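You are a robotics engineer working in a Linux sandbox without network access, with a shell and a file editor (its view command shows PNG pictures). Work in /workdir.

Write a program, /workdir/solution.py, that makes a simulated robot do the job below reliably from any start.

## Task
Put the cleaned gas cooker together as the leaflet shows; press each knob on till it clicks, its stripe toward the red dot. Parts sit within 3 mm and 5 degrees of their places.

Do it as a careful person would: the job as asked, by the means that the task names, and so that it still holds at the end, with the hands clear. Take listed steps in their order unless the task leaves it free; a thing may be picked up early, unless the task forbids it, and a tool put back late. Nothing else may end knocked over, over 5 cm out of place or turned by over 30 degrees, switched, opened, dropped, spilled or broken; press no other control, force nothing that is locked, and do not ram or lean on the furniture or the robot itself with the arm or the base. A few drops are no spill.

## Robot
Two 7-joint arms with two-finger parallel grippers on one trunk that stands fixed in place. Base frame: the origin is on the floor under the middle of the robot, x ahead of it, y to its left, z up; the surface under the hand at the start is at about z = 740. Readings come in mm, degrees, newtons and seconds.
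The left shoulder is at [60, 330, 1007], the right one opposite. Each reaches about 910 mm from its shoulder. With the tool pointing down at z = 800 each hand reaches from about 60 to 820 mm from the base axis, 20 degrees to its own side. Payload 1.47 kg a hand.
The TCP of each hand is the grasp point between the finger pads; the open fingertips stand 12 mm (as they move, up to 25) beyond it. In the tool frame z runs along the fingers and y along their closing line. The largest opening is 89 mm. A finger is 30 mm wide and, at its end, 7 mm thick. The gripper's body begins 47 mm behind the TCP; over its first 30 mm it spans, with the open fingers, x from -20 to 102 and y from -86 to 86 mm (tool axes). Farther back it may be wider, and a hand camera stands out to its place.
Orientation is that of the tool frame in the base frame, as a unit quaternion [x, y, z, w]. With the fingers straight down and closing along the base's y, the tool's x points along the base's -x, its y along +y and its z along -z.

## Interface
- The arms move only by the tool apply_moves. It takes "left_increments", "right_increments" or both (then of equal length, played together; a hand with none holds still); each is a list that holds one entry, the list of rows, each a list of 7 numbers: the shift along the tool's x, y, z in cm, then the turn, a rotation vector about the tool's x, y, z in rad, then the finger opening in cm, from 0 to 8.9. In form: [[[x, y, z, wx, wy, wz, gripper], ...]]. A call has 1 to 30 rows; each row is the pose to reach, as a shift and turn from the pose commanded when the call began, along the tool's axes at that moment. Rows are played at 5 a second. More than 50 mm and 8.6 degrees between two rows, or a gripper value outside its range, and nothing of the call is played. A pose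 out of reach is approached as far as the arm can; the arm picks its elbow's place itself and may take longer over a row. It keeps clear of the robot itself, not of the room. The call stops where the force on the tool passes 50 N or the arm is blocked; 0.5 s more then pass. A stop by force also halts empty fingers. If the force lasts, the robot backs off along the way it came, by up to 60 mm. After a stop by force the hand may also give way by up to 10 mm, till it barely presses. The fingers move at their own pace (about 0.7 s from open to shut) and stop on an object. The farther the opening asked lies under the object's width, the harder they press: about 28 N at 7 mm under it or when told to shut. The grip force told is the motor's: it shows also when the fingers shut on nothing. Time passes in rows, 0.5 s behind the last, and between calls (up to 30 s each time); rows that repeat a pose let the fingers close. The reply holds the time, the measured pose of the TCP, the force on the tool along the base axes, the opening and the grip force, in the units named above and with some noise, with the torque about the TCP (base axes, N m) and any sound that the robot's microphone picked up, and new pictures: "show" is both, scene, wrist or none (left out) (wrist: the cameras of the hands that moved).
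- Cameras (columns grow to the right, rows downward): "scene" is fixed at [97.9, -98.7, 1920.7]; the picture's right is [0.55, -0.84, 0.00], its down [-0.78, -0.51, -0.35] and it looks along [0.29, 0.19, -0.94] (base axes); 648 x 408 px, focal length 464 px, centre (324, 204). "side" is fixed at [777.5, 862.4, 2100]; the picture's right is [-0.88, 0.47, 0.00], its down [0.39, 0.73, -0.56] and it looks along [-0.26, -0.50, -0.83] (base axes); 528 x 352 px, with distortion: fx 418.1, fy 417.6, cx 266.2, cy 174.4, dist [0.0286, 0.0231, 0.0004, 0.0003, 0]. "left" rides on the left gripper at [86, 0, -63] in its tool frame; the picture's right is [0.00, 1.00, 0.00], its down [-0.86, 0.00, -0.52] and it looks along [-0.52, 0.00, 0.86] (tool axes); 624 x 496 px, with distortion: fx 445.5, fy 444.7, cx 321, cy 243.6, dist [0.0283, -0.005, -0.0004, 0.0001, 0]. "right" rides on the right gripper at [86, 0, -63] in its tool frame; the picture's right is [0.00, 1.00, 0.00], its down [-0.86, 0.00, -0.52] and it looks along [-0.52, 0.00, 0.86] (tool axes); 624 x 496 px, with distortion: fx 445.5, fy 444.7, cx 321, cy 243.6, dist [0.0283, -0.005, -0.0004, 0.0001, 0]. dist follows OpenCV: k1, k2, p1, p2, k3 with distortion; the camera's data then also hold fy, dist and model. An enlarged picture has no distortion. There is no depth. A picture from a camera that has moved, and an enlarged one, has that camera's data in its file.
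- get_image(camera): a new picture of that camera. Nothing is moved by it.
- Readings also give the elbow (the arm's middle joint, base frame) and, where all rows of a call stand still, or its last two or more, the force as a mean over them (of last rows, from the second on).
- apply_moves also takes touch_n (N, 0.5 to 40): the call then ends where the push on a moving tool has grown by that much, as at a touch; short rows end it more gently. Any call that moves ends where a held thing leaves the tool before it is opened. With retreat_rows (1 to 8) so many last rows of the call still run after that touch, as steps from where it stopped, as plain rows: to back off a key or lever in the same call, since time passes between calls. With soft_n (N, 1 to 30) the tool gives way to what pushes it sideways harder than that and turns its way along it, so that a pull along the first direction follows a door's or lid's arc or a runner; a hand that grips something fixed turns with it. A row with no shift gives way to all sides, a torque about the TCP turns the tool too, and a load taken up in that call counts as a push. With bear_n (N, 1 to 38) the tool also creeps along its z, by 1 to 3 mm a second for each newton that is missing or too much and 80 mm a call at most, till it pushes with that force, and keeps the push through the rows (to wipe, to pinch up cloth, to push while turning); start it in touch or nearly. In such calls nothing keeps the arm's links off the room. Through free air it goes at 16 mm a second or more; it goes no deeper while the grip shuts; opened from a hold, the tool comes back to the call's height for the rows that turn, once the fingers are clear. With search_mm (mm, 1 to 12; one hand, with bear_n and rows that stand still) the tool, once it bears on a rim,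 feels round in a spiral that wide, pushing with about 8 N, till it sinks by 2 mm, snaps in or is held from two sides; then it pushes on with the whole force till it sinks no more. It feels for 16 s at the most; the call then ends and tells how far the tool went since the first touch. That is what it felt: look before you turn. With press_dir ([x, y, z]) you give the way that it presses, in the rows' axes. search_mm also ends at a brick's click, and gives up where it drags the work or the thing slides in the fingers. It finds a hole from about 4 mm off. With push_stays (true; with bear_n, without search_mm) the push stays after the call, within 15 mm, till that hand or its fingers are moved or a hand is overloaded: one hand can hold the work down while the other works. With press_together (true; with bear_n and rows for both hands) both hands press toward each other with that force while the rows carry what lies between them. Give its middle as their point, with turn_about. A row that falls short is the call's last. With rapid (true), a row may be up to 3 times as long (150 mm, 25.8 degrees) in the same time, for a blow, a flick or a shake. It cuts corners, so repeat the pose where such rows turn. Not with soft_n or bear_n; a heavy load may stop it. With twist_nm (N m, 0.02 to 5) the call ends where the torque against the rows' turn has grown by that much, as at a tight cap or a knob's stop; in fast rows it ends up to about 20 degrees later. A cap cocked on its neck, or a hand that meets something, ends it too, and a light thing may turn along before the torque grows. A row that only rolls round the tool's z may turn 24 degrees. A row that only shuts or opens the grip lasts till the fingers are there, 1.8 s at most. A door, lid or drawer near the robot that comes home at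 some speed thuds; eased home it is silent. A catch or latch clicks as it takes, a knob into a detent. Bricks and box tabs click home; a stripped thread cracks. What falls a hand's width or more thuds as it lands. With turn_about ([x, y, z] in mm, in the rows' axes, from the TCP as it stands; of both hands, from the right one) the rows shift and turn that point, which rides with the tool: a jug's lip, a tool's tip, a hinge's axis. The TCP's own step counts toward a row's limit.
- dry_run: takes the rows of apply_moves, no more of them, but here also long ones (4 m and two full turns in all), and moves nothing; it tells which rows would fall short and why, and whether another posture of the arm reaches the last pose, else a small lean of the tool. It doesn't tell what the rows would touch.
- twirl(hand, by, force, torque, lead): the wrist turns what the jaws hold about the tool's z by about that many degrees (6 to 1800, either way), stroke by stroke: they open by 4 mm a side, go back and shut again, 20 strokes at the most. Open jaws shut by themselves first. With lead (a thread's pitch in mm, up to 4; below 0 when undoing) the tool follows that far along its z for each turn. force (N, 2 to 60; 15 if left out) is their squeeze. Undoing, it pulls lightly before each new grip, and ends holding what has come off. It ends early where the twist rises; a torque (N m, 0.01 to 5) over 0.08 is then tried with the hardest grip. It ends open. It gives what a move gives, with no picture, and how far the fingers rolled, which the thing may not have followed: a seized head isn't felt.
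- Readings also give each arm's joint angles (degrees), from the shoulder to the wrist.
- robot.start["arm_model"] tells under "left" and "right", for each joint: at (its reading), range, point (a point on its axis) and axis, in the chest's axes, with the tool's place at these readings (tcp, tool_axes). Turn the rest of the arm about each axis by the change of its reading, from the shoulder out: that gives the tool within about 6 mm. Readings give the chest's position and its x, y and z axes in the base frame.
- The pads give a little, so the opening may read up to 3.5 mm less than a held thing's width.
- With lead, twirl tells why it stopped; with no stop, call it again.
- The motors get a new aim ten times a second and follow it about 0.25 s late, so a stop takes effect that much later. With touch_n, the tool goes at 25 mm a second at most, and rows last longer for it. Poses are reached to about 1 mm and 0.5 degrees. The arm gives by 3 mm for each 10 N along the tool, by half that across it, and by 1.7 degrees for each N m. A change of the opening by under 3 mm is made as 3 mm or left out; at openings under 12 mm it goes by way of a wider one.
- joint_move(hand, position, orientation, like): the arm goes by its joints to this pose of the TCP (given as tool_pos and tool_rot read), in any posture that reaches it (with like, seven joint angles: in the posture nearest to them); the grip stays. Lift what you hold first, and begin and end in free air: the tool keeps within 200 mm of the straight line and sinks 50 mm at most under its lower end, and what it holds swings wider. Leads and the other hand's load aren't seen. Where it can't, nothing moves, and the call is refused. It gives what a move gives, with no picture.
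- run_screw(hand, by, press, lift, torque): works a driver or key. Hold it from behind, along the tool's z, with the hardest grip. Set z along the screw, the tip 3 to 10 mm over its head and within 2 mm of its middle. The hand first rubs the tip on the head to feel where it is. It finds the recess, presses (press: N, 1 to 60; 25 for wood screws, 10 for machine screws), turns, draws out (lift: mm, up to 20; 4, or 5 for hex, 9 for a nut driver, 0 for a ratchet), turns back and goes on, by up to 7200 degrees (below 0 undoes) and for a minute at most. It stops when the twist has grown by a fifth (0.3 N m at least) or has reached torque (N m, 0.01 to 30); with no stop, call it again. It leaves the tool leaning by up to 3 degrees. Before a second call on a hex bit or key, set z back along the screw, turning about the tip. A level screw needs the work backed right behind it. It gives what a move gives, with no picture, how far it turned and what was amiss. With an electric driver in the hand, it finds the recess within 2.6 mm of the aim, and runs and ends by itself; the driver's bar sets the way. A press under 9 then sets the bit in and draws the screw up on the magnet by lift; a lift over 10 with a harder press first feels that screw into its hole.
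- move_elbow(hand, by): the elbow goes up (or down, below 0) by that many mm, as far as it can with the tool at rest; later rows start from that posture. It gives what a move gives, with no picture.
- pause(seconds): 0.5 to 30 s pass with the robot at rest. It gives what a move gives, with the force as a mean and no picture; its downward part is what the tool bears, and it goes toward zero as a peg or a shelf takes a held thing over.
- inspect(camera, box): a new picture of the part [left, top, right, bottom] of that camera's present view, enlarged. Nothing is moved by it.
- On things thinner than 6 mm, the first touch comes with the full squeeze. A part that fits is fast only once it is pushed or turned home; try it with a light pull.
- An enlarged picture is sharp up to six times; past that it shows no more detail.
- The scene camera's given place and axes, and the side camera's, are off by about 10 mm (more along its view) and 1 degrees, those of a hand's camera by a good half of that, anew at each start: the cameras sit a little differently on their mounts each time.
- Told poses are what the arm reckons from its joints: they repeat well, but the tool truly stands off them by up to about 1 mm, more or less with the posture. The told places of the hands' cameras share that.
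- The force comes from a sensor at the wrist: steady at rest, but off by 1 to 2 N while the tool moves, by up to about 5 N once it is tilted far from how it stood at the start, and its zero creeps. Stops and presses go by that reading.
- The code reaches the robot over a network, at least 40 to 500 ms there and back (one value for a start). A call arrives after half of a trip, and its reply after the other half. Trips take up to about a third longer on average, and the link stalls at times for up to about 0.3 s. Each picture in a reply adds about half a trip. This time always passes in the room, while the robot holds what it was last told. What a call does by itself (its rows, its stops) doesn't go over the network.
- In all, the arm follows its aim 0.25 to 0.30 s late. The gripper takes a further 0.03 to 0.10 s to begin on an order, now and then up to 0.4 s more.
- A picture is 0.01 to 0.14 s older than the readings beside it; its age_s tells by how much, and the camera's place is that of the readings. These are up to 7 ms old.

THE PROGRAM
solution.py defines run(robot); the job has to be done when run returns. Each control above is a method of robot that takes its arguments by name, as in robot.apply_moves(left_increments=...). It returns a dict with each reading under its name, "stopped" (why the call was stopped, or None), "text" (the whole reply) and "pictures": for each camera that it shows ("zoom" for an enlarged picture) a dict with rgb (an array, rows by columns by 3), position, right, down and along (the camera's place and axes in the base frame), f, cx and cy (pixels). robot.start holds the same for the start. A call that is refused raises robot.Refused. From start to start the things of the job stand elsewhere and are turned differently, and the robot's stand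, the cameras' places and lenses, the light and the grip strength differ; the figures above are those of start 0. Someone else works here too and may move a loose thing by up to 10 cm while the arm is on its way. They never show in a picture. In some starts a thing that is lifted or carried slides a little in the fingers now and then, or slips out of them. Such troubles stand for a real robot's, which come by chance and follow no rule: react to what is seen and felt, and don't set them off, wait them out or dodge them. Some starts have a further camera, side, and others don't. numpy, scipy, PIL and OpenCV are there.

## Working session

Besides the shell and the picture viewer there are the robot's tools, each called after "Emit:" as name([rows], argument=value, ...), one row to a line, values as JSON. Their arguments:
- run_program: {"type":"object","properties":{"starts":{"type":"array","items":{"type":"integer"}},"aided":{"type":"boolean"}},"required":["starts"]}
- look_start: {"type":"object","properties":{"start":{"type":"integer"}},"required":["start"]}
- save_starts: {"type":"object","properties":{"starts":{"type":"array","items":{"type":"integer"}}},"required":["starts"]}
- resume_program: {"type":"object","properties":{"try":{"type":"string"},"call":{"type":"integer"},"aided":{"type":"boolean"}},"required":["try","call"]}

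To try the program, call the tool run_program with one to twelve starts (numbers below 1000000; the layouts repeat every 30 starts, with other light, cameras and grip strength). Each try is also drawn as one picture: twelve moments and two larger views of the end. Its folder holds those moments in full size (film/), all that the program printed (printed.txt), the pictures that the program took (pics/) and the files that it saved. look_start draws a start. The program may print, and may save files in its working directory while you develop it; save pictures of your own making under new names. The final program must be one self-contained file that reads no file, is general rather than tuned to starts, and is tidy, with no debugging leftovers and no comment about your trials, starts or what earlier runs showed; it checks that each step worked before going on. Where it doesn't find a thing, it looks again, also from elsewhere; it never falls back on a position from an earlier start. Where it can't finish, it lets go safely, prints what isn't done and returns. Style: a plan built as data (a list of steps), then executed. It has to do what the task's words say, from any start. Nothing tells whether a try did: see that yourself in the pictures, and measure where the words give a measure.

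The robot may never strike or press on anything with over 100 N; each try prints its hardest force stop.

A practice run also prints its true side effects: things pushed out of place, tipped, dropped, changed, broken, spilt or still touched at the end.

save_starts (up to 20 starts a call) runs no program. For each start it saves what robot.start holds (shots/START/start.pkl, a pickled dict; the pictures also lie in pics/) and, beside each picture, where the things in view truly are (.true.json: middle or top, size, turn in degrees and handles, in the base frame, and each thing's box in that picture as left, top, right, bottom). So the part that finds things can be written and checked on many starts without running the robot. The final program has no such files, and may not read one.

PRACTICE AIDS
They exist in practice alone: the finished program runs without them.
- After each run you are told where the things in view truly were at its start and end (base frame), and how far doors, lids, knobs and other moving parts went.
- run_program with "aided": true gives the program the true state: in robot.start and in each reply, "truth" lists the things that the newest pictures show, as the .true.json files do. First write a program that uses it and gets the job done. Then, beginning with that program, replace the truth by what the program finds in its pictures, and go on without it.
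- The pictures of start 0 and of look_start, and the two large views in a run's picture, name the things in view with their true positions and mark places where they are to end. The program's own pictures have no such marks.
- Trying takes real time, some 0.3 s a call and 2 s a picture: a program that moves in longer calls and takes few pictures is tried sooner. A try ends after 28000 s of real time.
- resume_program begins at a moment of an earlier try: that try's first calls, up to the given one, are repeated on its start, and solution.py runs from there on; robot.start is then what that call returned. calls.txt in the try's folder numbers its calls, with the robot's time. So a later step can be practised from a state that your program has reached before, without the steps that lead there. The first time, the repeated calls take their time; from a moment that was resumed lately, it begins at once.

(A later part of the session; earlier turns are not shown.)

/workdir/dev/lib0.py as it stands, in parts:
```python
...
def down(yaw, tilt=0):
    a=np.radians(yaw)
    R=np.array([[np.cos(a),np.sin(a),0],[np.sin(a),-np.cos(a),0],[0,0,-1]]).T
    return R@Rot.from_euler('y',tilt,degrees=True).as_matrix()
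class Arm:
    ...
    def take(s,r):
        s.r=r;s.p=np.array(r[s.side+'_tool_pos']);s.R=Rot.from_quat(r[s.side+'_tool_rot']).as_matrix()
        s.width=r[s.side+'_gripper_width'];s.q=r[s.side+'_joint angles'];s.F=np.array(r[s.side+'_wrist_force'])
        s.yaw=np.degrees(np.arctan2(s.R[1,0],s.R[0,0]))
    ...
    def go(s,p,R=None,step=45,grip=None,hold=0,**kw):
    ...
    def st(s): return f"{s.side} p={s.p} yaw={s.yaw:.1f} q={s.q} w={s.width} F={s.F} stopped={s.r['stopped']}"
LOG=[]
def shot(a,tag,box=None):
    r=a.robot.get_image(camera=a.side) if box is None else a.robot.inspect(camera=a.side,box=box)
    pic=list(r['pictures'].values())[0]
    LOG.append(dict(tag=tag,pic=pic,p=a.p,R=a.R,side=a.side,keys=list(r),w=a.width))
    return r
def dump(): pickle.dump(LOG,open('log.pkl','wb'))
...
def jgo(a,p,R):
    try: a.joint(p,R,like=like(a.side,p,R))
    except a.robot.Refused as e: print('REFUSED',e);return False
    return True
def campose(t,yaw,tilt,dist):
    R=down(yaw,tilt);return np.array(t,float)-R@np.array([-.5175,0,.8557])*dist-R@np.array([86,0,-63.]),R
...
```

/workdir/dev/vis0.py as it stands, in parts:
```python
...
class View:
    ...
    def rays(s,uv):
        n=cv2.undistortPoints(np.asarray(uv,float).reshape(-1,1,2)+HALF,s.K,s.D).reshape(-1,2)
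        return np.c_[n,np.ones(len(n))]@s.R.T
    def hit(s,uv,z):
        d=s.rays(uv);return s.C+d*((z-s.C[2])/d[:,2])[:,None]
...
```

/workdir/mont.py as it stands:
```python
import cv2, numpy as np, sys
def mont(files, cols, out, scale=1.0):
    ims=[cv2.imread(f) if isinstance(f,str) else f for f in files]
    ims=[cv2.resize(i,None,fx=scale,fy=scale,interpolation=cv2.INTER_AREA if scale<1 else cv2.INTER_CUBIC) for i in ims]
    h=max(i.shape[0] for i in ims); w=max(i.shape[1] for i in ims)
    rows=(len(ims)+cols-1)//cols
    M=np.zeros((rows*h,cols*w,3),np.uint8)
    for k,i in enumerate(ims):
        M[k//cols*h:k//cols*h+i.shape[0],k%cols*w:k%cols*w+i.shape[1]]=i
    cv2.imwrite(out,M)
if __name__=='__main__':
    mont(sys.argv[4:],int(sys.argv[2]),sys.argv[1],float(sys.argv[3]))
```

View /workdir/v/a.png

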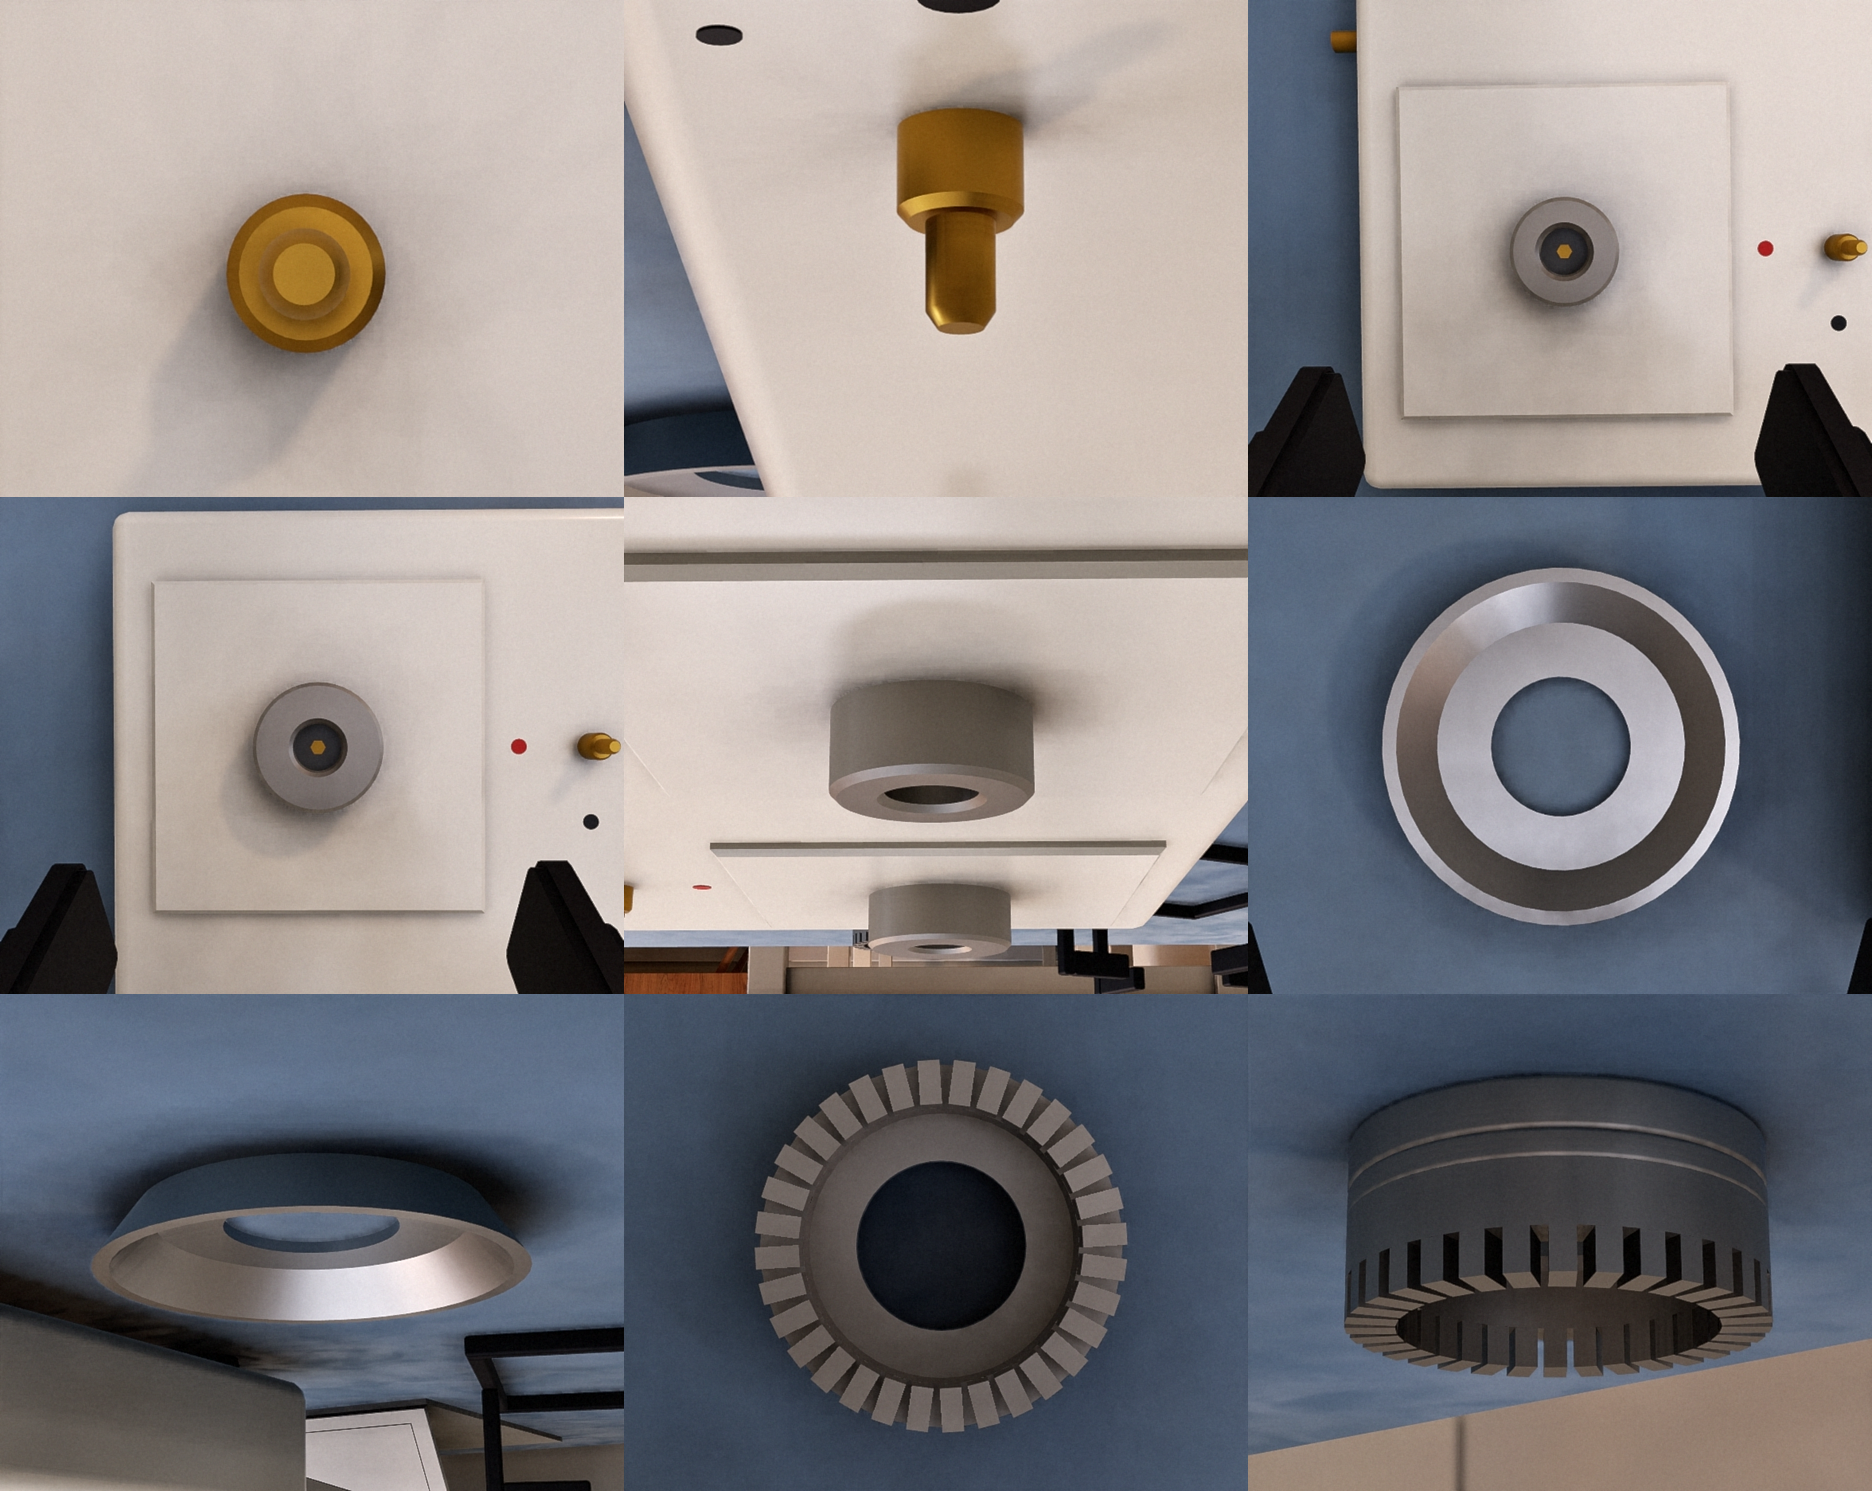

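View /workdir/v/b.png

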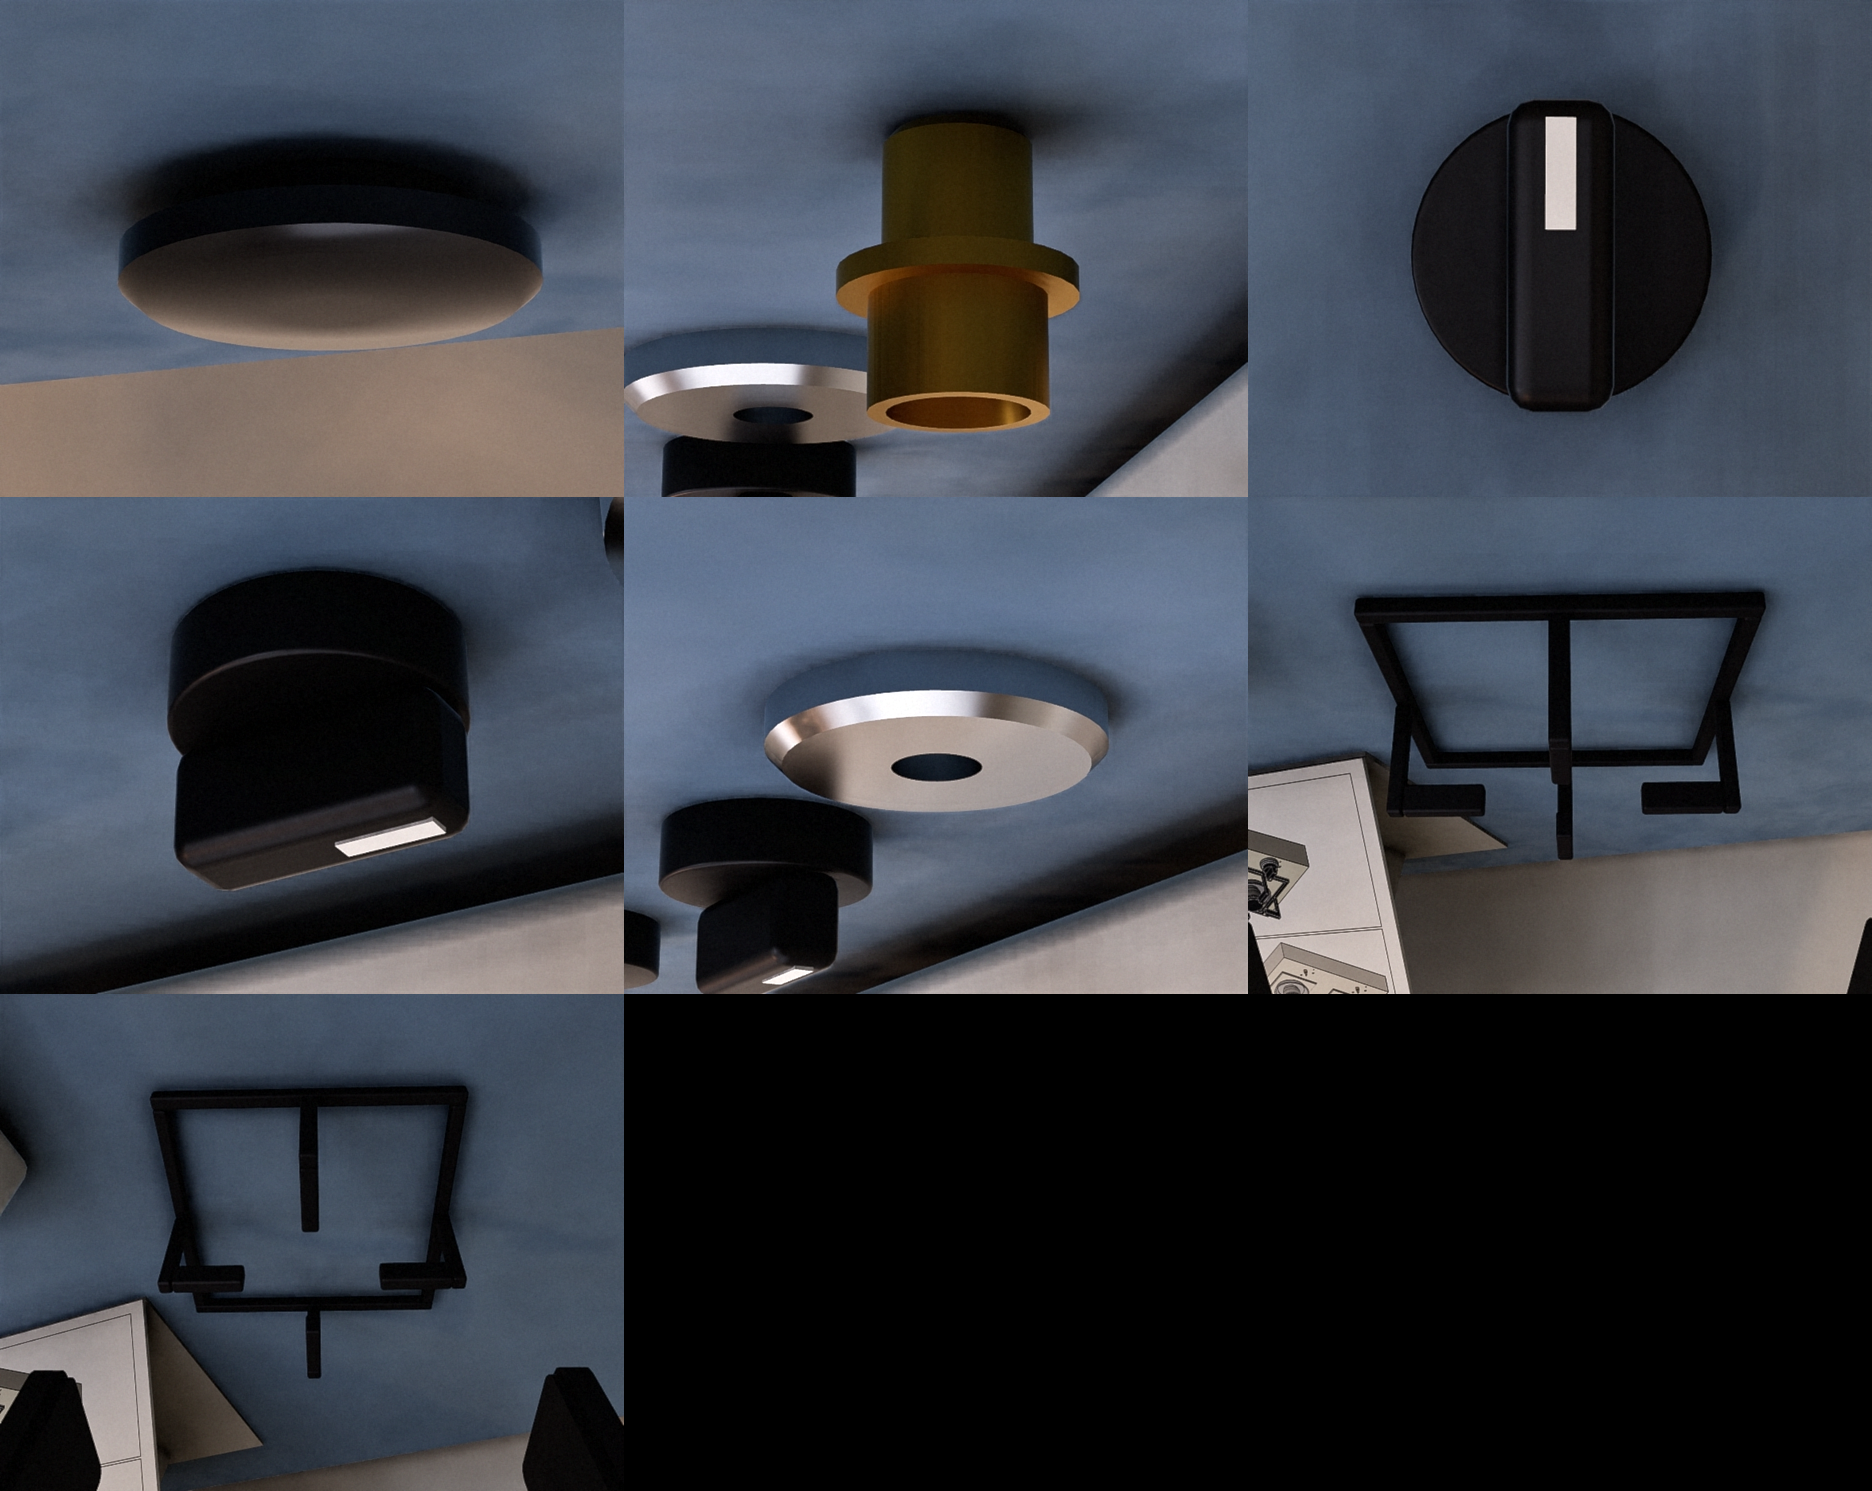

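```bash
cd /workdir/dev; cat > meas.py <<'E'
from vis0 import *
L={l['tag']:l for l in pickle.load(open('../runs/004_start0/log.pkl','rb'))}
cal=np.load('cal.npy')
def V(t): return View(L[t]['pic'],cal)
def side(tag,axis,pairs):
    v=V(tag);n=np.array([*axis,0.])-v.C;n[2]=0;n/=np.linalg.norm(n)
    for name,a,b in pairs:
        d=v.rays([a,b]);P=v.C+d*(((np.array([*axis,0])-v.C)@n)/(d@n))[:,None]
        print(f'  {tag} {name}: dia {np.linalg.norm(P[0]-P[1]):.1f} z {P[:,2].mean():.1f} mid {P.mean(0)[:2].round(1)}')
def near(tag,axis,items):
    v=V(tag);n=np.array([*axis,0.])-v.C;n[2]=0;n/=np.linalg.norm(n)
    for name,a,r in items:
        d=v.rays([a]);P=v.C+d*(((np.array([*axis,0])-v.C)@n-r)/(d@n))[:,None]
        print(f'  {tag} {name}: r {r} z {P[0,2]:.1f}')
def top(tag,pairs):
    v=V(tag)
    for name,a,b,z in pairs:
        P=v.hit([a,b],z);print(f'  {tag} {name}: dia {np.linalg.norm(P[0]-P[1]):.1f} mid {P.mean(0).round(1)}')
top('spindle_top',[('collar',(226,273),(385,273),809),('pin',(259,273),(349,273),821),('tip',(273,273),(335,273),824)])
side('spindle_side',(459.5,150),[('base',(897-624,122),(1023-624,122)),('collar top',(897-624,212),(1024-624,212)),('pin cham',(926-624,316),(996-624,316)),('tip',(937-624,328),(985-624,328))])
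top('burnerL_top',[('boss',(1510-1248,251),(1619-1248,251),821),('cham',(1536-1248,251),(1593-1248,251),823),('hole',(1540-1248,251),(1589-1248,251),821),('plate',(1399-1248,251),(1732-1248,251),804),('plate',(1565-1248,82),(1565-1248,418),804)])
top('burnerR_top',[('boss',(256,746-497),(383,746-497),821),('cham',(290,250),(347,250),823),('plate',(152,250),(487,250),804)])
side('burnerL_side',(575,150),[('base',(831-624,708-497),(1032-624,708-497)),('top',(829-624,792-497),(1035-624,792-497)),('hole',(877-624,800-497),(987-624,800-497))])
near('burnerL_side',(575,150),[('plate0',(310,549-497),68.5),('plate1',(310,563-497),68.5),('plate2',(310,579-497),67)])
top('bowl_top',[('out',(1382-1248,250),(1740-1248,250),754.5),('in',(1396-1248,250),(1725-1248,250),754.5),('floor',(1437-1248,250),(1685-1248,250),743),('hole',(1491-1248,250),(1631-1248,250),743)])
side('bowl_side',(495,347),[('rim',(90,1267-994),(532,1265-994)),('wall',(113,1232-994),(510,1231-994)),('wall',(147,1183-994),(478,1183-994))])
near('bowl_side',(495,347),[('rim',(312,1206-994),52),('base',(312,1153-994),42),('hole top',(312,1252-994),-21.5),('hole bot',(312,1240-994),-21.5)])
top('crown_top',[('out',(755-624,1246-994),(1127-624,1246-994),766),('in',(799-624,252),(1083-624,252),766),('hole',(857-624,252),(1026-624,252),752)])
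side('crown_side',(478,570),[('top',(1344-1248,1326-994),(1773-1248,1326-994)),('base',(1349-1248,1146-994),(1767-1248,1146-994))])
side('cap_side',(391,613),[('top',(118,277),(543,277)),('low',(119,245),(541,245))])
near('cap_side',(391,613),[('top',(330,223),29.5),('low',(330,184),29.5)])
side('tube_side',(382,255),[('top',(866-624,412),(1051-624,412)),('topin',(885-624,412),(1032-624,412)),('flange top',(836-624,294),(1081-624,294)),('flange bot',(836-624,270),(1079-624,270)),('low',(882-624,140),(1032-624,140))])
top('knob_top',[('base',(1412-1248,255),(1712-1248,255),751),('ridge',(1508-1248,255),(1613-1248,255),765),('len',(1561-1248,100),(1561-1248,412),765),('stripe',(1561-1248,116),(1561-1248,230),767),('stripew',(1545-1248,170),(1576-1248,170),767)])
side('knob_side',(374,80),[('base top',(167,718-497),(470,718-497)),('base',(171,635-497),(463,635-497))])
side('ring_side',(371,144),[('edge',(764-624,745-497),(1110-624,745-497)),('top',(783-624,762-497),(1092-624,762-497)),('hole',(891-624,767-497),(982-624,767-497))])
side('pan_side',(738,374),[('outer top',(1388-1248,812-497),(1741-1248,809-497)),('inner tip top',(1485-1248,815-497),(1642-1248,813-497)),('inner tip bot',(1485-1248,785-497),(1642-1248,783-497)),('upright',(1392-1248,760-497),(1410-1248,760-497)),('w',(1549-1248,700-497),(1571-1248,700-497))])
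near('pan_side',(738,374),[('bot',(312,595-497),76),('top',(312,611-497),76),('in',(312+30,619-497),69)])
E
python3 meas.py
```

```text
  spindle_top collar: dia 11.0 mid [460.5 149.8 809. ]
  spindle_top pin: dia 5.8 mid [460.4 149.7 821. ]
  spindle_top tip: dia 4.0 mid [460.4 149.7 824. ]
  spindle_side base: dia 11.0 z 801.3 mid [461. 150.]
  spindle_side collar top: dia 11.0 z 809.6 mid [461.1 150. ]
  spindle_side pin cham: dia 6.0 z 818.9 mid [461.1 150. ]
  spindle_side tip: dia 4.1 z 820.0 mid [461.1 150. ]
  burnerL_top boss: dia 41.0 mid [572.5 149.7 821. ]
  burnerL_top cham: dia 21.2 mid [572.5 149.7 823. ]
  burnerL_top hole: dia 18.4 mid [572.5 149.7 821. ]
  burnerL_top plate: dia 135.7 mid [572.3 149.8 804. ]
  burnerL_top plate: dia 137.0 mid [572.3 149.5 804. ]
  burnerR_top boss: dia 47.8 mid [572.  -50.4 821. ]
  burnerR_top cham: dia 21.3 mid [572.4 -50.1 823. ]
  burnerR_top plate: dia 136.8 mid [572.1 -49.9 804. ]
  burnerL_side base: dia 40.8 z 804.8 mid [572.8 150. ]
  burnerL_side top: dia 41.0 z 822.4 mid [572.9 150. ]
  burnerL_side hole: dia 21.8 z 824.1 mid [572.9 150. ]
  burnerL_side plate0: r 68.5 z 802.1
  burnerL_side plate1: r 68.5 z 804.5
  burnerL_side plate2: r 67 z 806.5
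  bowl_top out: dia 104.3 mid [494.7 346.5 754.5]
  bowl_top in: dia 95.9 mid [494.7 346.6 754.5]
  bowl_top floor: dia 76.0 mid [494.6 346.5 743. ]
  bowl_top hole: dia 42.9 mid [494.6 346.5 743. ]
  bowl_side rim: dia 106.3 z 752.8 mid [494.9 346.9]
  bowl_side wall: dia 96.3 z 744.1 mid [495.  347.1]
  bowl_side wall: dia 81.4 z 731.6 mid [495.2 347.4]
  bowl_side rim: r 52 z 755.3
  bowl_side base: r 42 z 740.2
  bowl_side hole top: r -21.5 z 743.0
  bowl_side hole bot: r -21.5 z 739.7
  crown_top out: dia 58.8 mid [477.9 570.  766. ]
  crown_top in: dia 44.9 mid [477.9 570.  766. ]
  crown_top hole: dia 28.6 mid [477.8 570.  752. ]
  crown_side top: dia 59.4 z 765.5 mid [477.8 570.2]
  crown_side base: dia 59.7 z 739.0 mid [477.7 570.3]
  cap_side top: dia 59.5 z 750.4 mid [390.6 613.1]
  cap_side low: dia 59.4 z 745.7 mid [390.6 613.1]
  cap_side top: r 29.5 z 751.9
  cap_side low: r 29.5 z 746.8
  tube_side top: dia 20.1 z 772.0 mid [381.7 254.9]
  tube_side topin: dia 16.0 z 772.0 mid [381.7 254.9]
  tube_side flange top: dia 27.1 z 758.7 mid [381.8 255. ]
  tube_side flange bot: dia 27.0 z 755.9 mid [381.7 254.9]
  tube_side low: dia 16.9 z 740.6 mid [381.7 254.9]
  knob_top base: dia 35.7 mid [373.7  79.7 751. ]
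  knob_top ridge: dia 11.7 mid [373.6  79.8 765. ]
  knob_top len: dia 34.7 mid [373.7  79.7 765. ]
  knob_top stripe: dia 12.5 mid [373.7  88.9 767. ]
  knob_top stripew: dia 3.4 mid [373.7  89.2 767. ]
  knob_side base top: dia 36.2 z 748.8 mid [374.  80.]
  knob_side base: dia 35.8 z 737.1 mid [374.  80.]
  ring_side edge: dia 48.3 z 744.3 mid [370.6 143.8]
  ring_side top: dia 43.0 z 746.8 mid [370.6 143.8]
  ring_side hole: dia 12.6 z 747.6 mid [370.5 143.7]
  pan_side outer top: dia 151.8 z 798.7 mid [738. 374.]
  pan_side inner tip top: dia 67.4 z 800.3 mid [737.9 373.6]
  pan_side inner tip bot: dia 68.6 z 786.5 mid [737.9 373.7]
  pan_side upright: dia 8.0 z 774.4 mid [715.5 305.4]
  pan_side w: dia 10.1 z 745.3 mid [737.5 372.5]
  pan_side bot: r 76 z 741.0
  pan_side top: r 76 z 748.0
  pan_side in: r 69 z 747.0
```

```bash
cd /workdir; cat > dev/e3.py <<'E'
def run(robot):
    L=Arm(robot,'left');Rr=Arm(robot,'right')
    jgo(Rr,[250,-600,1080],down(-60))
    jgo(L,[600,560,900],down(30))
    for w in (89,75,60,45,30,15,0):
        L.go([600,560,775],down(30),grip=w,hold=4)
        r=L.go([600,560,745],step=1.5,touch_n=2)
        print(w,L.width,L.p,L.F,r['stopped'])
        if w==89: print(r['text'])
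        L.take(robot.pause(seconds=0.5));print('   ',L.p,L.F)
        L.go([600,560,775])
    L.go([600,560,900],grip=40)
    for gain in (0.5,1.0):
      for p in ([572,150,860],[460,150,840],[572,-50,860]):
        p=np.array(p,float);R=down(0)
        L.go(p+[0,0,60],R);L.go(p,R);s=''
        for i in range(5):
            s+=str((L.p-p).round(1));L.go(L.p+gain*(p-L.p),L.R)
        print(gain,s)
    p=L.p.copy()
    for d in ([0,0,0],[0,0,0],[.2,0,0],[.2,0,0],[.2,0,0],[-.2,0,0],[-.2,0,0],[-.2,0,0],[0,0,-2],[0,0,-2],[0,0,-2],[0,0,2],[0,0,-10],[0,0,10]):
        q=L.p.copy();L.go(L.p+d,L.R);print(d,(L.p-q).round(1))
    L.go([450,150,1000],down(0))
    jgo(Rr,[*campose((450,150,1030),-90,-59,330)[0]],campose((450,150,1030),-90,-59,330)[1]);print(Rr.st())
    for w in (89,45,10):
        L.go([450,150,1000],down(-90),grip=w,hold=5);shot(Rr,f'g{w}');LOG[-1]['o']=(L.p,L.R);shot(L,f'own{w}')
    L.go([450,150,1000],down(0),grip=45,hold=4);shot(Rr,'gs');LOG[-1]['o']=(L.p,L.R)
    dump()
E
cat dev/lib0.py dev/e3.py > solution.py
```

```text
(no output)
```

Emit:
run_program(starts=[0])

```text
start 0: the program ran to its end; ended at 130 s after 100 calls; force stops 0; side effects: none; picture: runs/005_start0/film.png
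truly, at the start (base frame, mm): small drip bowl middle [495.0, 347.0, 747.0], turned -126.0 degrees; brass mixing tube middle [382.0, 255.0, 756.0], turned 70.0 degrees; small burner crown middle [542.0, -425.0, 753.0], turned 146.0 degrees; small burner cap middle [381.0, -400.0, 748.0], turned -67.0 degrees; pan support middle [738.0, 374.0, 770.0], turned 72.0 degrees; chrome knob ring middle [371.0, 144.0, 744.0], turned -14.0 degrees; large drip bowl middle [420.0, -262.0, 747.0], turned -128.0 degrees; brass mixing tube middle [348.0, -127.0, 756.0], turned 137.0 degrees; large burner crown middle [478.0, 570.0, 753.0], turned 82.0 degrees; large burner cap middle [391.0, 613.0, 748.0], turned 156.0 degrees; pan support middle [702.0, -338.0, 770.0], turned -28.0 degrees; chrome knob ring middle [370.0, -68.0, 744.0], turned -90.0 degrees; gas knob middle [374.0, 80.0, 753.0], turned -1.0 degrees; gas knob middle [368.0, -5.0, 753.0], turned 7.0 degrees; two-ring gas cooker middle [555.0, 50.0, 782.0], turned -90.0 degrees
truly, at the end (base frame, mm): small drip bowl middle [495.0, 347.0, 747.0], turned -126.0 degrees; brass mixing tube middle [382.0, 255.0, 756.0], turned 70.0 degrees; small burner crown middle [542.0, -425.0, 753.0], turned 146.0 degrees; small burner cap middle [381.0, -400.0, 748.0], turned -67.0 degrees; pan support middle [738.0, 374.0, 770.0], turned 72.0 degrees; chrome knob ring middle [371.0, 144.0, 744.0], turned -14.0 degrees; large drip bowl middle [420.0, -262.0, 747.0], turned -128.0 degrees; brass mixing tube middle [348.0, -127.0, 756.0], turned 137.0 degrees; large burner crown middle [478.0, 570.0, 753.0], turned 82.0 degrees; large burner cap middle [391.0, 613.0, 748.0], turned 156.0 degrees; pan support middle [702.0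, -338.0, 770.0], turned -28.0 degrees; chrome knob ring middle [370.0, -68.0, 744.0], turned -90.0 degrees; gas knob middle [374.0, 80.0, 753.0], turned -1.0 degrees; gas knob middle [368.0, -5.0, 753.0], turned 7.0 degrees; two-ring gas cooker middle [555.0, 50.0, 782.0], turned -90.0 degrees
0.1 -0.2  0.1]
75 74.8 [600.6 560.3 757.3] [ 0.1 -0.1  0.2] stopped in row 14 (left hand): the force on the tool changed by as much as was asked; the commanded pose now lies on the row's line, as far along as the tool got
    [600.6 560.3 757.3] [ 0.1 -0.2  0.2]
60 60.0 [600.8 559.9 761.1] [ 0.  -0.4  0.6] stopped in row 12 (left hand): the force on the tool changed by as much as was asked; the commanded pose now lies on the row's line, as far along as the tool got
    [600.9 559.9 761.2] [-0.1 -0.2  0.3]
45 44.8 [600.1 560.2 763.8] [0.2 0.1 0.6] stopped in row 11 (left hand): the force on the tool changed by as much as was asked; the commanded pose now lies on the row's line, as far along as the tool got
    [600.1 560.2 763.8] [0.1 0.  0.5]
30 30.0 [600.6 560.4 765. ] [ 0.1 -0.1  0.3] stopped in row 9 (left hand): the force on the tool changed by as much as was asked; the commanded pose now lies on the row's line, as far along as the tool got
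    [600.6 560.4 765. ] [ 0.  -0.2  0.1]
15 14.8 [599.6 560.8 765.3] [-0.2 -0.3  0.6] stopped in row 8 (left hand): the force on the tool changed by as much as was asked; the commanded pose now lies on the row's line, as far along as the tool got
    [599.6 561.  765.3] [-0.2 -0.2  0.3]
0 0.0 [600.5 560.  764.3] [ 0.  -0.1  0.5] stopped in row 10 (left hand): the force on the tool changed by as much as was asked; the commanded pose now lies on the row's line, as far along as the tool got
    [600.5 560.  764.3] [0.1 0.  0.2]
0.5 [ 0.3 -0.3  0.3][ 0.1 -0.2  0. ][ 0.2 -0.2  0. ][ 0.1 -0.2  0. ][ 0.1 -0.2  0. ]
0.5 [ 0.7 -0.6  0.3][ 0.3 -0.4  0. ][-0.2  0.4 -0.1][-0.2  0.3 -0.1][ 0.3 -0.7 -0.2]
0.5 [ 0.9 -0.5  1.4][-0.2 -0.2 -0.7][-0.3 -0.3 -0.8][-0.1 -0.3  0.5][-0.1 -0.2  0.4]
1.0 [1.3 1.  0. ][0.  0.3 0. ][-0.5 -1.  -0.1][ 0.   0.3 -0.2][ 0.   0.3 -0.2]
1.0 [ 1.  -0.2  0. ][-0.9 -0.1  0.1][ 0.   0.7 -0.2][-0.1 -0.5 -0.3][ 0.6 -0.2  0.7]
1.0 [-1.1 -1.8  0.5][ 0.4  1.  -0.1][ 0.6 -0.5  0.3][-0.9  0.  -1.2][ 1.1 -0.4  0.8]
[0, 0, 0] [0.2 0.  0.4]
[0, 0, 0] [ 0.   0.  -0.1]
[0.2, 0, 0] [0. 0. 0.]
[0.2, 0, 0] [0.6 0.1 0.4]
[0.2, 0, 0] [ 0.3  0.4 -0.3]
[-0.2, 0, 0] [0.  0.  0.1]
[-0.2, 0, 0] [0. 0. 0.]
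[-0.2, 0, 0] [-0.9 -0.6 -0.3]
[0, 0, -2] [ 0.   0.  -1.9]
[0, 0, -2] [ 0.  -0.1 -2.1]
[0, 0, -2] [ 0.2  0.2 -2.2]
[0, 0, 2] [ 0.  -0.3  2.3]
[0, 0, -10] [ 0.2  0.  -8.1]
[0, 0, 10] [-0.2  0.4  7.6]
right p=[ 449.4  -81.3 1069.9] yaw=-89.5 q=[62.0, -21.5, -45.8, 132.2, 51.5, 55.9, 78.0] w=88.8 F=[-0.2  1.7  0.3] stopped=None
```

```bash
cd /workdir; head -27 runs/005_start0/printed.txt | cut -c1-250; python3 - <<'E'
import pickle,cv2,sys,numpy as np
sys.path.insert(0,'/workdir')
from mont import mont
L=pickle.load(open('/workdir/runs/005_start0/log.pkl','rb'))
g=lambda a:(255*(a/255.)**0.6).astype(np.uint8)
mont([g(L[i]['pic']['rgb'][...,::-1]) for i in (0,2,6,1,3,5)],3,'/workdir/v/a.png')
E
```

```text
89 88.8 [601.1 560.  752.6] [ 0.  -0.4  0.4] stopped in row 18 (left hand): the force on the tool changed by as much as was asked; the commanded pose now lies on the row's line, as far along as the tool got
time_s: 13.8
left_tool_pos: [601.1, 560.0, 752.6]
left_tool_rot: [0.966, 0.26, 0.002, 0.001]
left_wrist_force: [0.0, -0.4, 0.4]
left_wrist_torque: [0.05, 0.03, 0.0]
left_gripper_width: 88.8
left_grasp_force: 0.2
left_joint angles: [-22.4, 38.8, -0.7, 99.3, 1.0, 41.7, 6.3]
left_elbow: [266.8, 416.2, 1201.8]
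right_tool_pos: [250.2, -599.6, 1080.2]
right_tool_rot: [0.866, -0.5, 0.0, -0.001]
right_wrist_force: [-0.1, -0.3, -0.1]
right_wrist_torque: [0.04, -0.01, 0.0]
right_gripper_width: 88.8
right_grasp_force: 0.0
right_joint angles: [-54.1, -28.7, -0.6, 125.3, -0.2, 83.5, 5.4]
right_elbow: [4.1, -253.9, 1288.9]
left joints allow a turn about the tool's z of: [210.0, -200.0]
chest position: [-0.1, -0.1, 1006.9]
chest axes: [[1.0, 0.0, 0.0], [0.0, 1.0, 0.0], [0.0, 0.0, 1.0]]
stopped in row 18 (left hand): the force on the tool changed by as much as was asked; the commanded pose now lies on the row's line, as far along as the tool got
    [600.3 559.1 752.6] [-0.1 -0.2  0.1]
75 74.8 [600.6 560.3 757.3] [ 0.1 -0.1  0.2] stopped in row 14 (left hand): the force on the tool changed by as much as was asked; the commanded pose now lies on the row's line, as far along as the tool got
    [600.6 560.3 757.3] [ 0.1 -0.2  0.2]
60 60.0 [600.8 559.9 761.1] [ 0.  -0.4  0.6] stopped in row 12 (left hand): the force on the tool changed by as much as was asked; the commanded pose now lies on the row's line, as far along as the tool got
    [600.9 559.9 761.2] [-0.1 -0.2  0.3]
```

View /workdir/v/a.png

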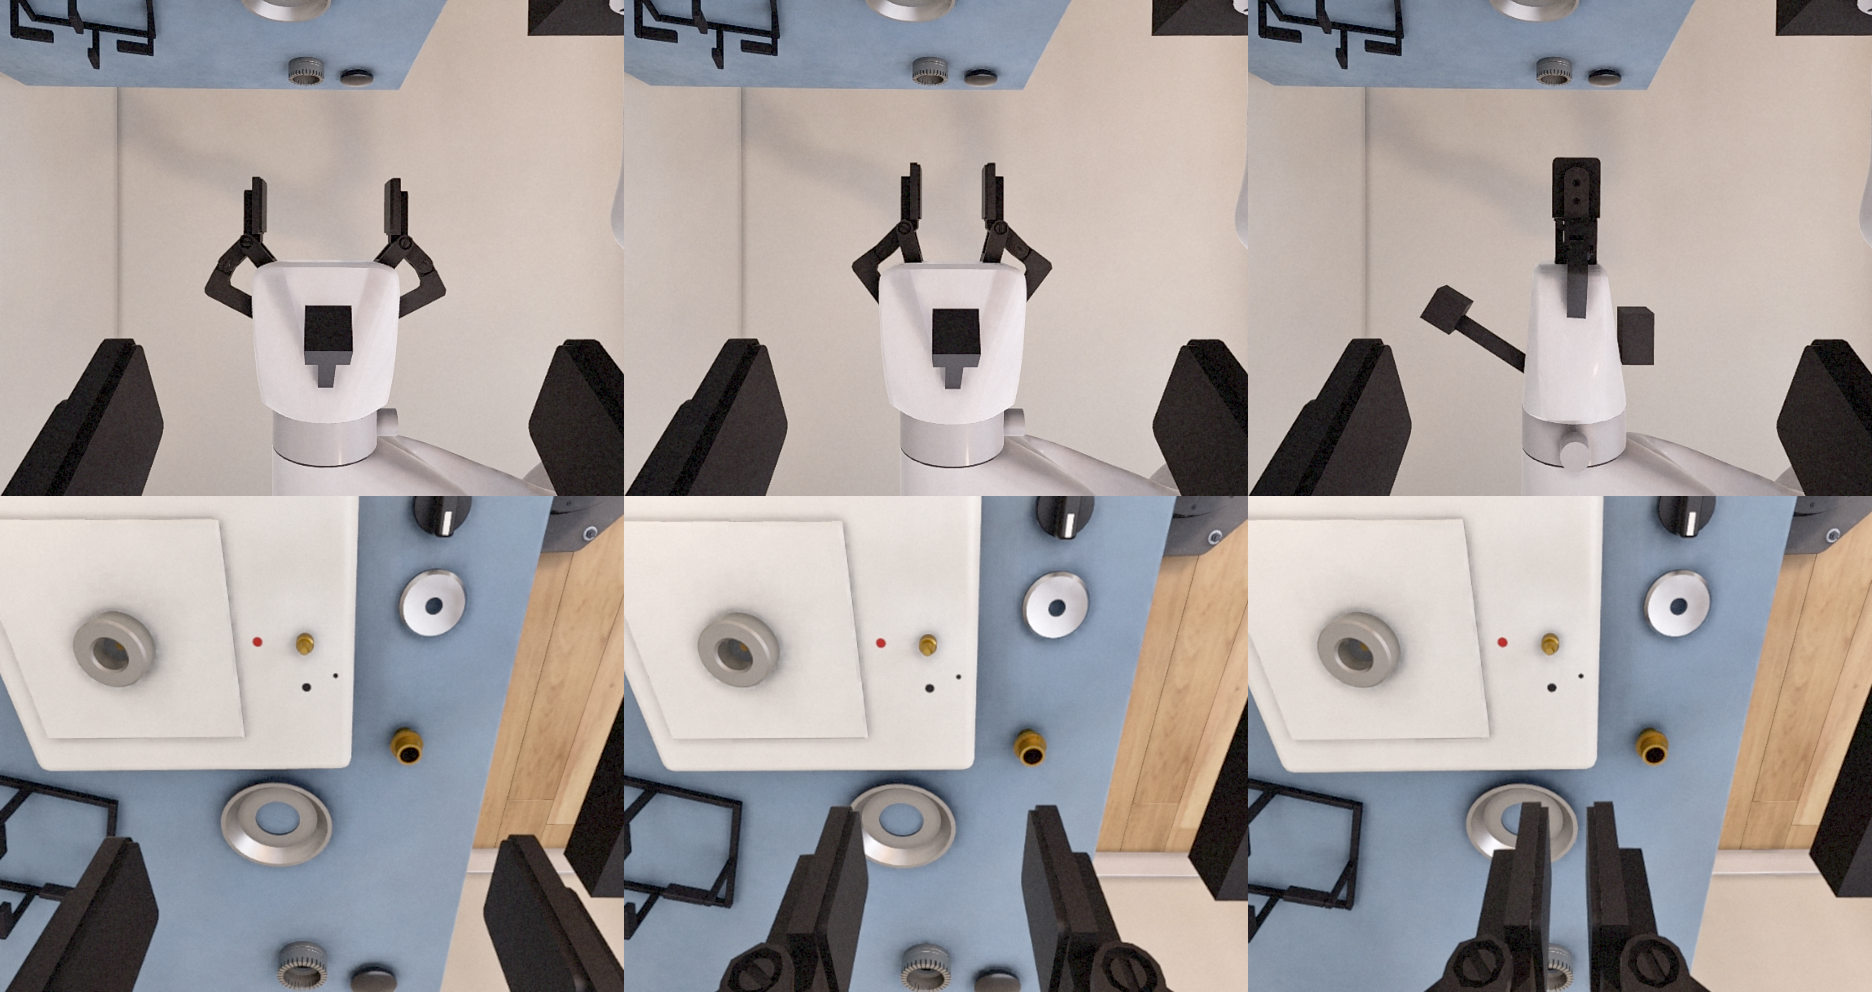

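```bash
cd /workdir; cat >> dev/lib0.py <<'E'
def tip(w): return np.interp(w,[0,15,30,45,60,75,89],[24.1,25.1,24.8,23.5,21,17.1,12.3])
def fine(a,p,R,tol=0.4):
    a.go(p,R,hold=1)
    for i in range(4):
        if np.linalg.norm(a.p-p)<tol: break
        a.go(a.p+0.5*(p-a.p),a.R,hold=1)
E
cat > dev/e4.py <<'E'
T=740.
def run(robot):
    L=Arm(robot,'left');Rr=Arm(robot,'right')
    def park(a): a.go([a.p[0],a.p[1],1000]);jgo(a,[250,600 if a is L else -600,1080],down(60 if a is L else -60))
    jgo(Rr,[250,-600,1080],down(-60))
    def pick(a,name,p,R,op,cl):
        p=np.array(p,float)
        a.go([a.p[0],a.p[1],max(a.p[2],950)],grip=op,hold=2)
        pre=p-R[:,2]*25
        jgo(a,[pre[0],pre[1],950],R);fine(a,pre,R);shot(a,name+' pre')
        r=a.go(p,R,step=4,touch_n=4,hold=1);print(name,'down',(a.p-p).round(1),a.F,r['stopped'] and 'STOP')
        r=a.go(a.p,a.R,grip=cl,hold=3);print('  grip',a.width,r[a.side+'_grasp_force'],a.F,(a.p-p).round(1))
        r=a.go(a.p+[0,0,20],step=5);r=a.go([a.p[0],a.p[1],950],hold=3);print('  up',a.width,a.F,r[a.side+'_wrist_torque'],r['stopped']);shot(a,name+' held')
    def place(a,name,p,R,op,above,force=5,beyond=4):
        p=np.array(p,float)
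        jgo(a,[p[0],p[1],950],R);fine(a,p+[0,0,above],R);shot(a,name+' hover');print(' hover',(a.p-p).round(1),a.st())
        r=a.go(p-[0,0,beyond],R,step=2,touch_n=force,hold=1);print(name,'seat',(a.p-p).round(1),a.F,a.width,r['stopped'] and r['stopped'][:60],[l for l in r['text'].split('\n') if 'sound' in l or 'click' in l])
        shot(a,name+' seated')
        if 'knob' in name:
            for f in (10,20,30):
                r=a.go(a.p,a.R,hold=4,bear_n=f);print(f,(a.p-p).round(1),a.F,r['stopped'],r['text'].split('chest axes')[1],list(r)[-4:])
        r=a.go(a.p,a.R,grip=op,hold=3);print('  open',a.F)
        a.go(a.p-R[:,2]*25,step=8);a.go([a.p[0],a.p[1],950],hold=2);shot(a,name+' done')
    def bowlgrip(c,rim,al,sg):
        t=np.radians(37);u=np.array([np.cos(np.radians(al)),np.sin(np.radians(al)),0]);Z=np.array([0,0,1.])
        z=-np.cos(t)*Z-np.sin(t)*u;y=sg*(np.cos(t)*u-np.sin(t)*Z);R=np.array([np.cross(y,z),y,z]).T
        h=8.8;tp=np.array(c,float)+u*(rim-2-(15-h)*0.75-1.0)+Z*h
        return tp-z*24.8,R
    BL,BR=np.array([572.5,150,0]),np.array([572.5,-50,0])
    Z=np.array([0,0,1.])
    pick(L,'bowlS',*bowlgrip([494.7,346.6,T],52,90,1),12.5,0)
    place(L,'bowlS',*bowlgrip(BL+806*Z,52,90,1),12.5,24)
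    pick(L,'tube',[381.8,255,T+20.5+tip(19)],down(90),34,0)
    place(L,'tube',BL+Z*(824-16+20.5+tip(19)),down(90),34,20)
    park(L)
    pick(Rr,'bowlL',*bowlgrip([420,-262,T],61,-90,-1),12.5,0)
    place(Rr,'bowlL',*bowlgrip(BR+806*Z,61,-90,-1),12.5,24)
    pick(Rr,'tube',[348,-127,T+20.5+tip(19)],down(-90),34,0)
    place(Rr,'tube',BR+Z*(824-16+20.5+tip(19)),down(-90),34,20)
    pick(Rr,'crownS',[542,-425,T+10+tip(50)],down(0),66,30)
    place(Rr,'crownS',BL+Z*(824+10+tip(50)),down(0),64,20,beyond=12)
    pick(Rr,'capS',[381,-400,T+6.5+tip(50)],down(0),66,30)
    place(Rr,'capS',BL+Z*(838+6.5+tip(50)),down(0),64,20,beyond=12)
    park(Rr)
    pick(L,'crownL',[477.9,570,T+10+tip(58)],down(0),74,30)
    place(L,'crownL',BR+Z*(824+10+tip(58)),down(0),72,20,beyond=12)
    pick(L,'capL',[390.6,613.1,T+6.5+tip(58)],down(0),74,30)
    place(L,'capL',BR+Z*(838+6.5+tip(58)),down(0),72,20,beyond=12)
    def pangrip(c,al):
        u=np.array([np.cos(np.radians(al)),np.sin(np.radians(al)),0])
        return np.array(c,float)+u*50+Z*(46+tip(6)),down(al+180)
    pick(L,'pan',*pangrip([738,374,T],162),24,0)
    place(L,'pan',*pangrip(BL+802*Z,180),20,10)
    pick(L,'ring',[370.6,143.8,T+1+tip(47)],down(170),62,30)
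    place(L,'ring',[460.5,150,802+1+tip(47)],down(180),60,22)
    pick(L,'knob',[373.7,79.7,T+12+tip(11)],down(89.5),28,0)
    place(L,'knob',[460.5,150,810+12+tip(11)],down(0),26,14)
    park(L)
    pick(Rr,'pan',*pangrip([702,-338,T],152),24,0)
    place(Rr,'pan',*pangrip(BR+802*Z,180),20,10)
    pick(Rr,'ring',[370,-68,T+1+tip(47)],down(180),62,30)
    place(Rr,'ring',[460.5,-50,802+1+tip(47)],down(180),60,22)
    pick(Rr,'knob',[368,-5,T+12+tip(11)],down(97),28,0)
    place(Rr,'knob',[460.5,-50,810+12+tip(11)],down(0),26,14)
    park(Rr)
    dump()
E
cat dev/lib0.py dev/e4.py > solution.py
```

```text
(no output)
```

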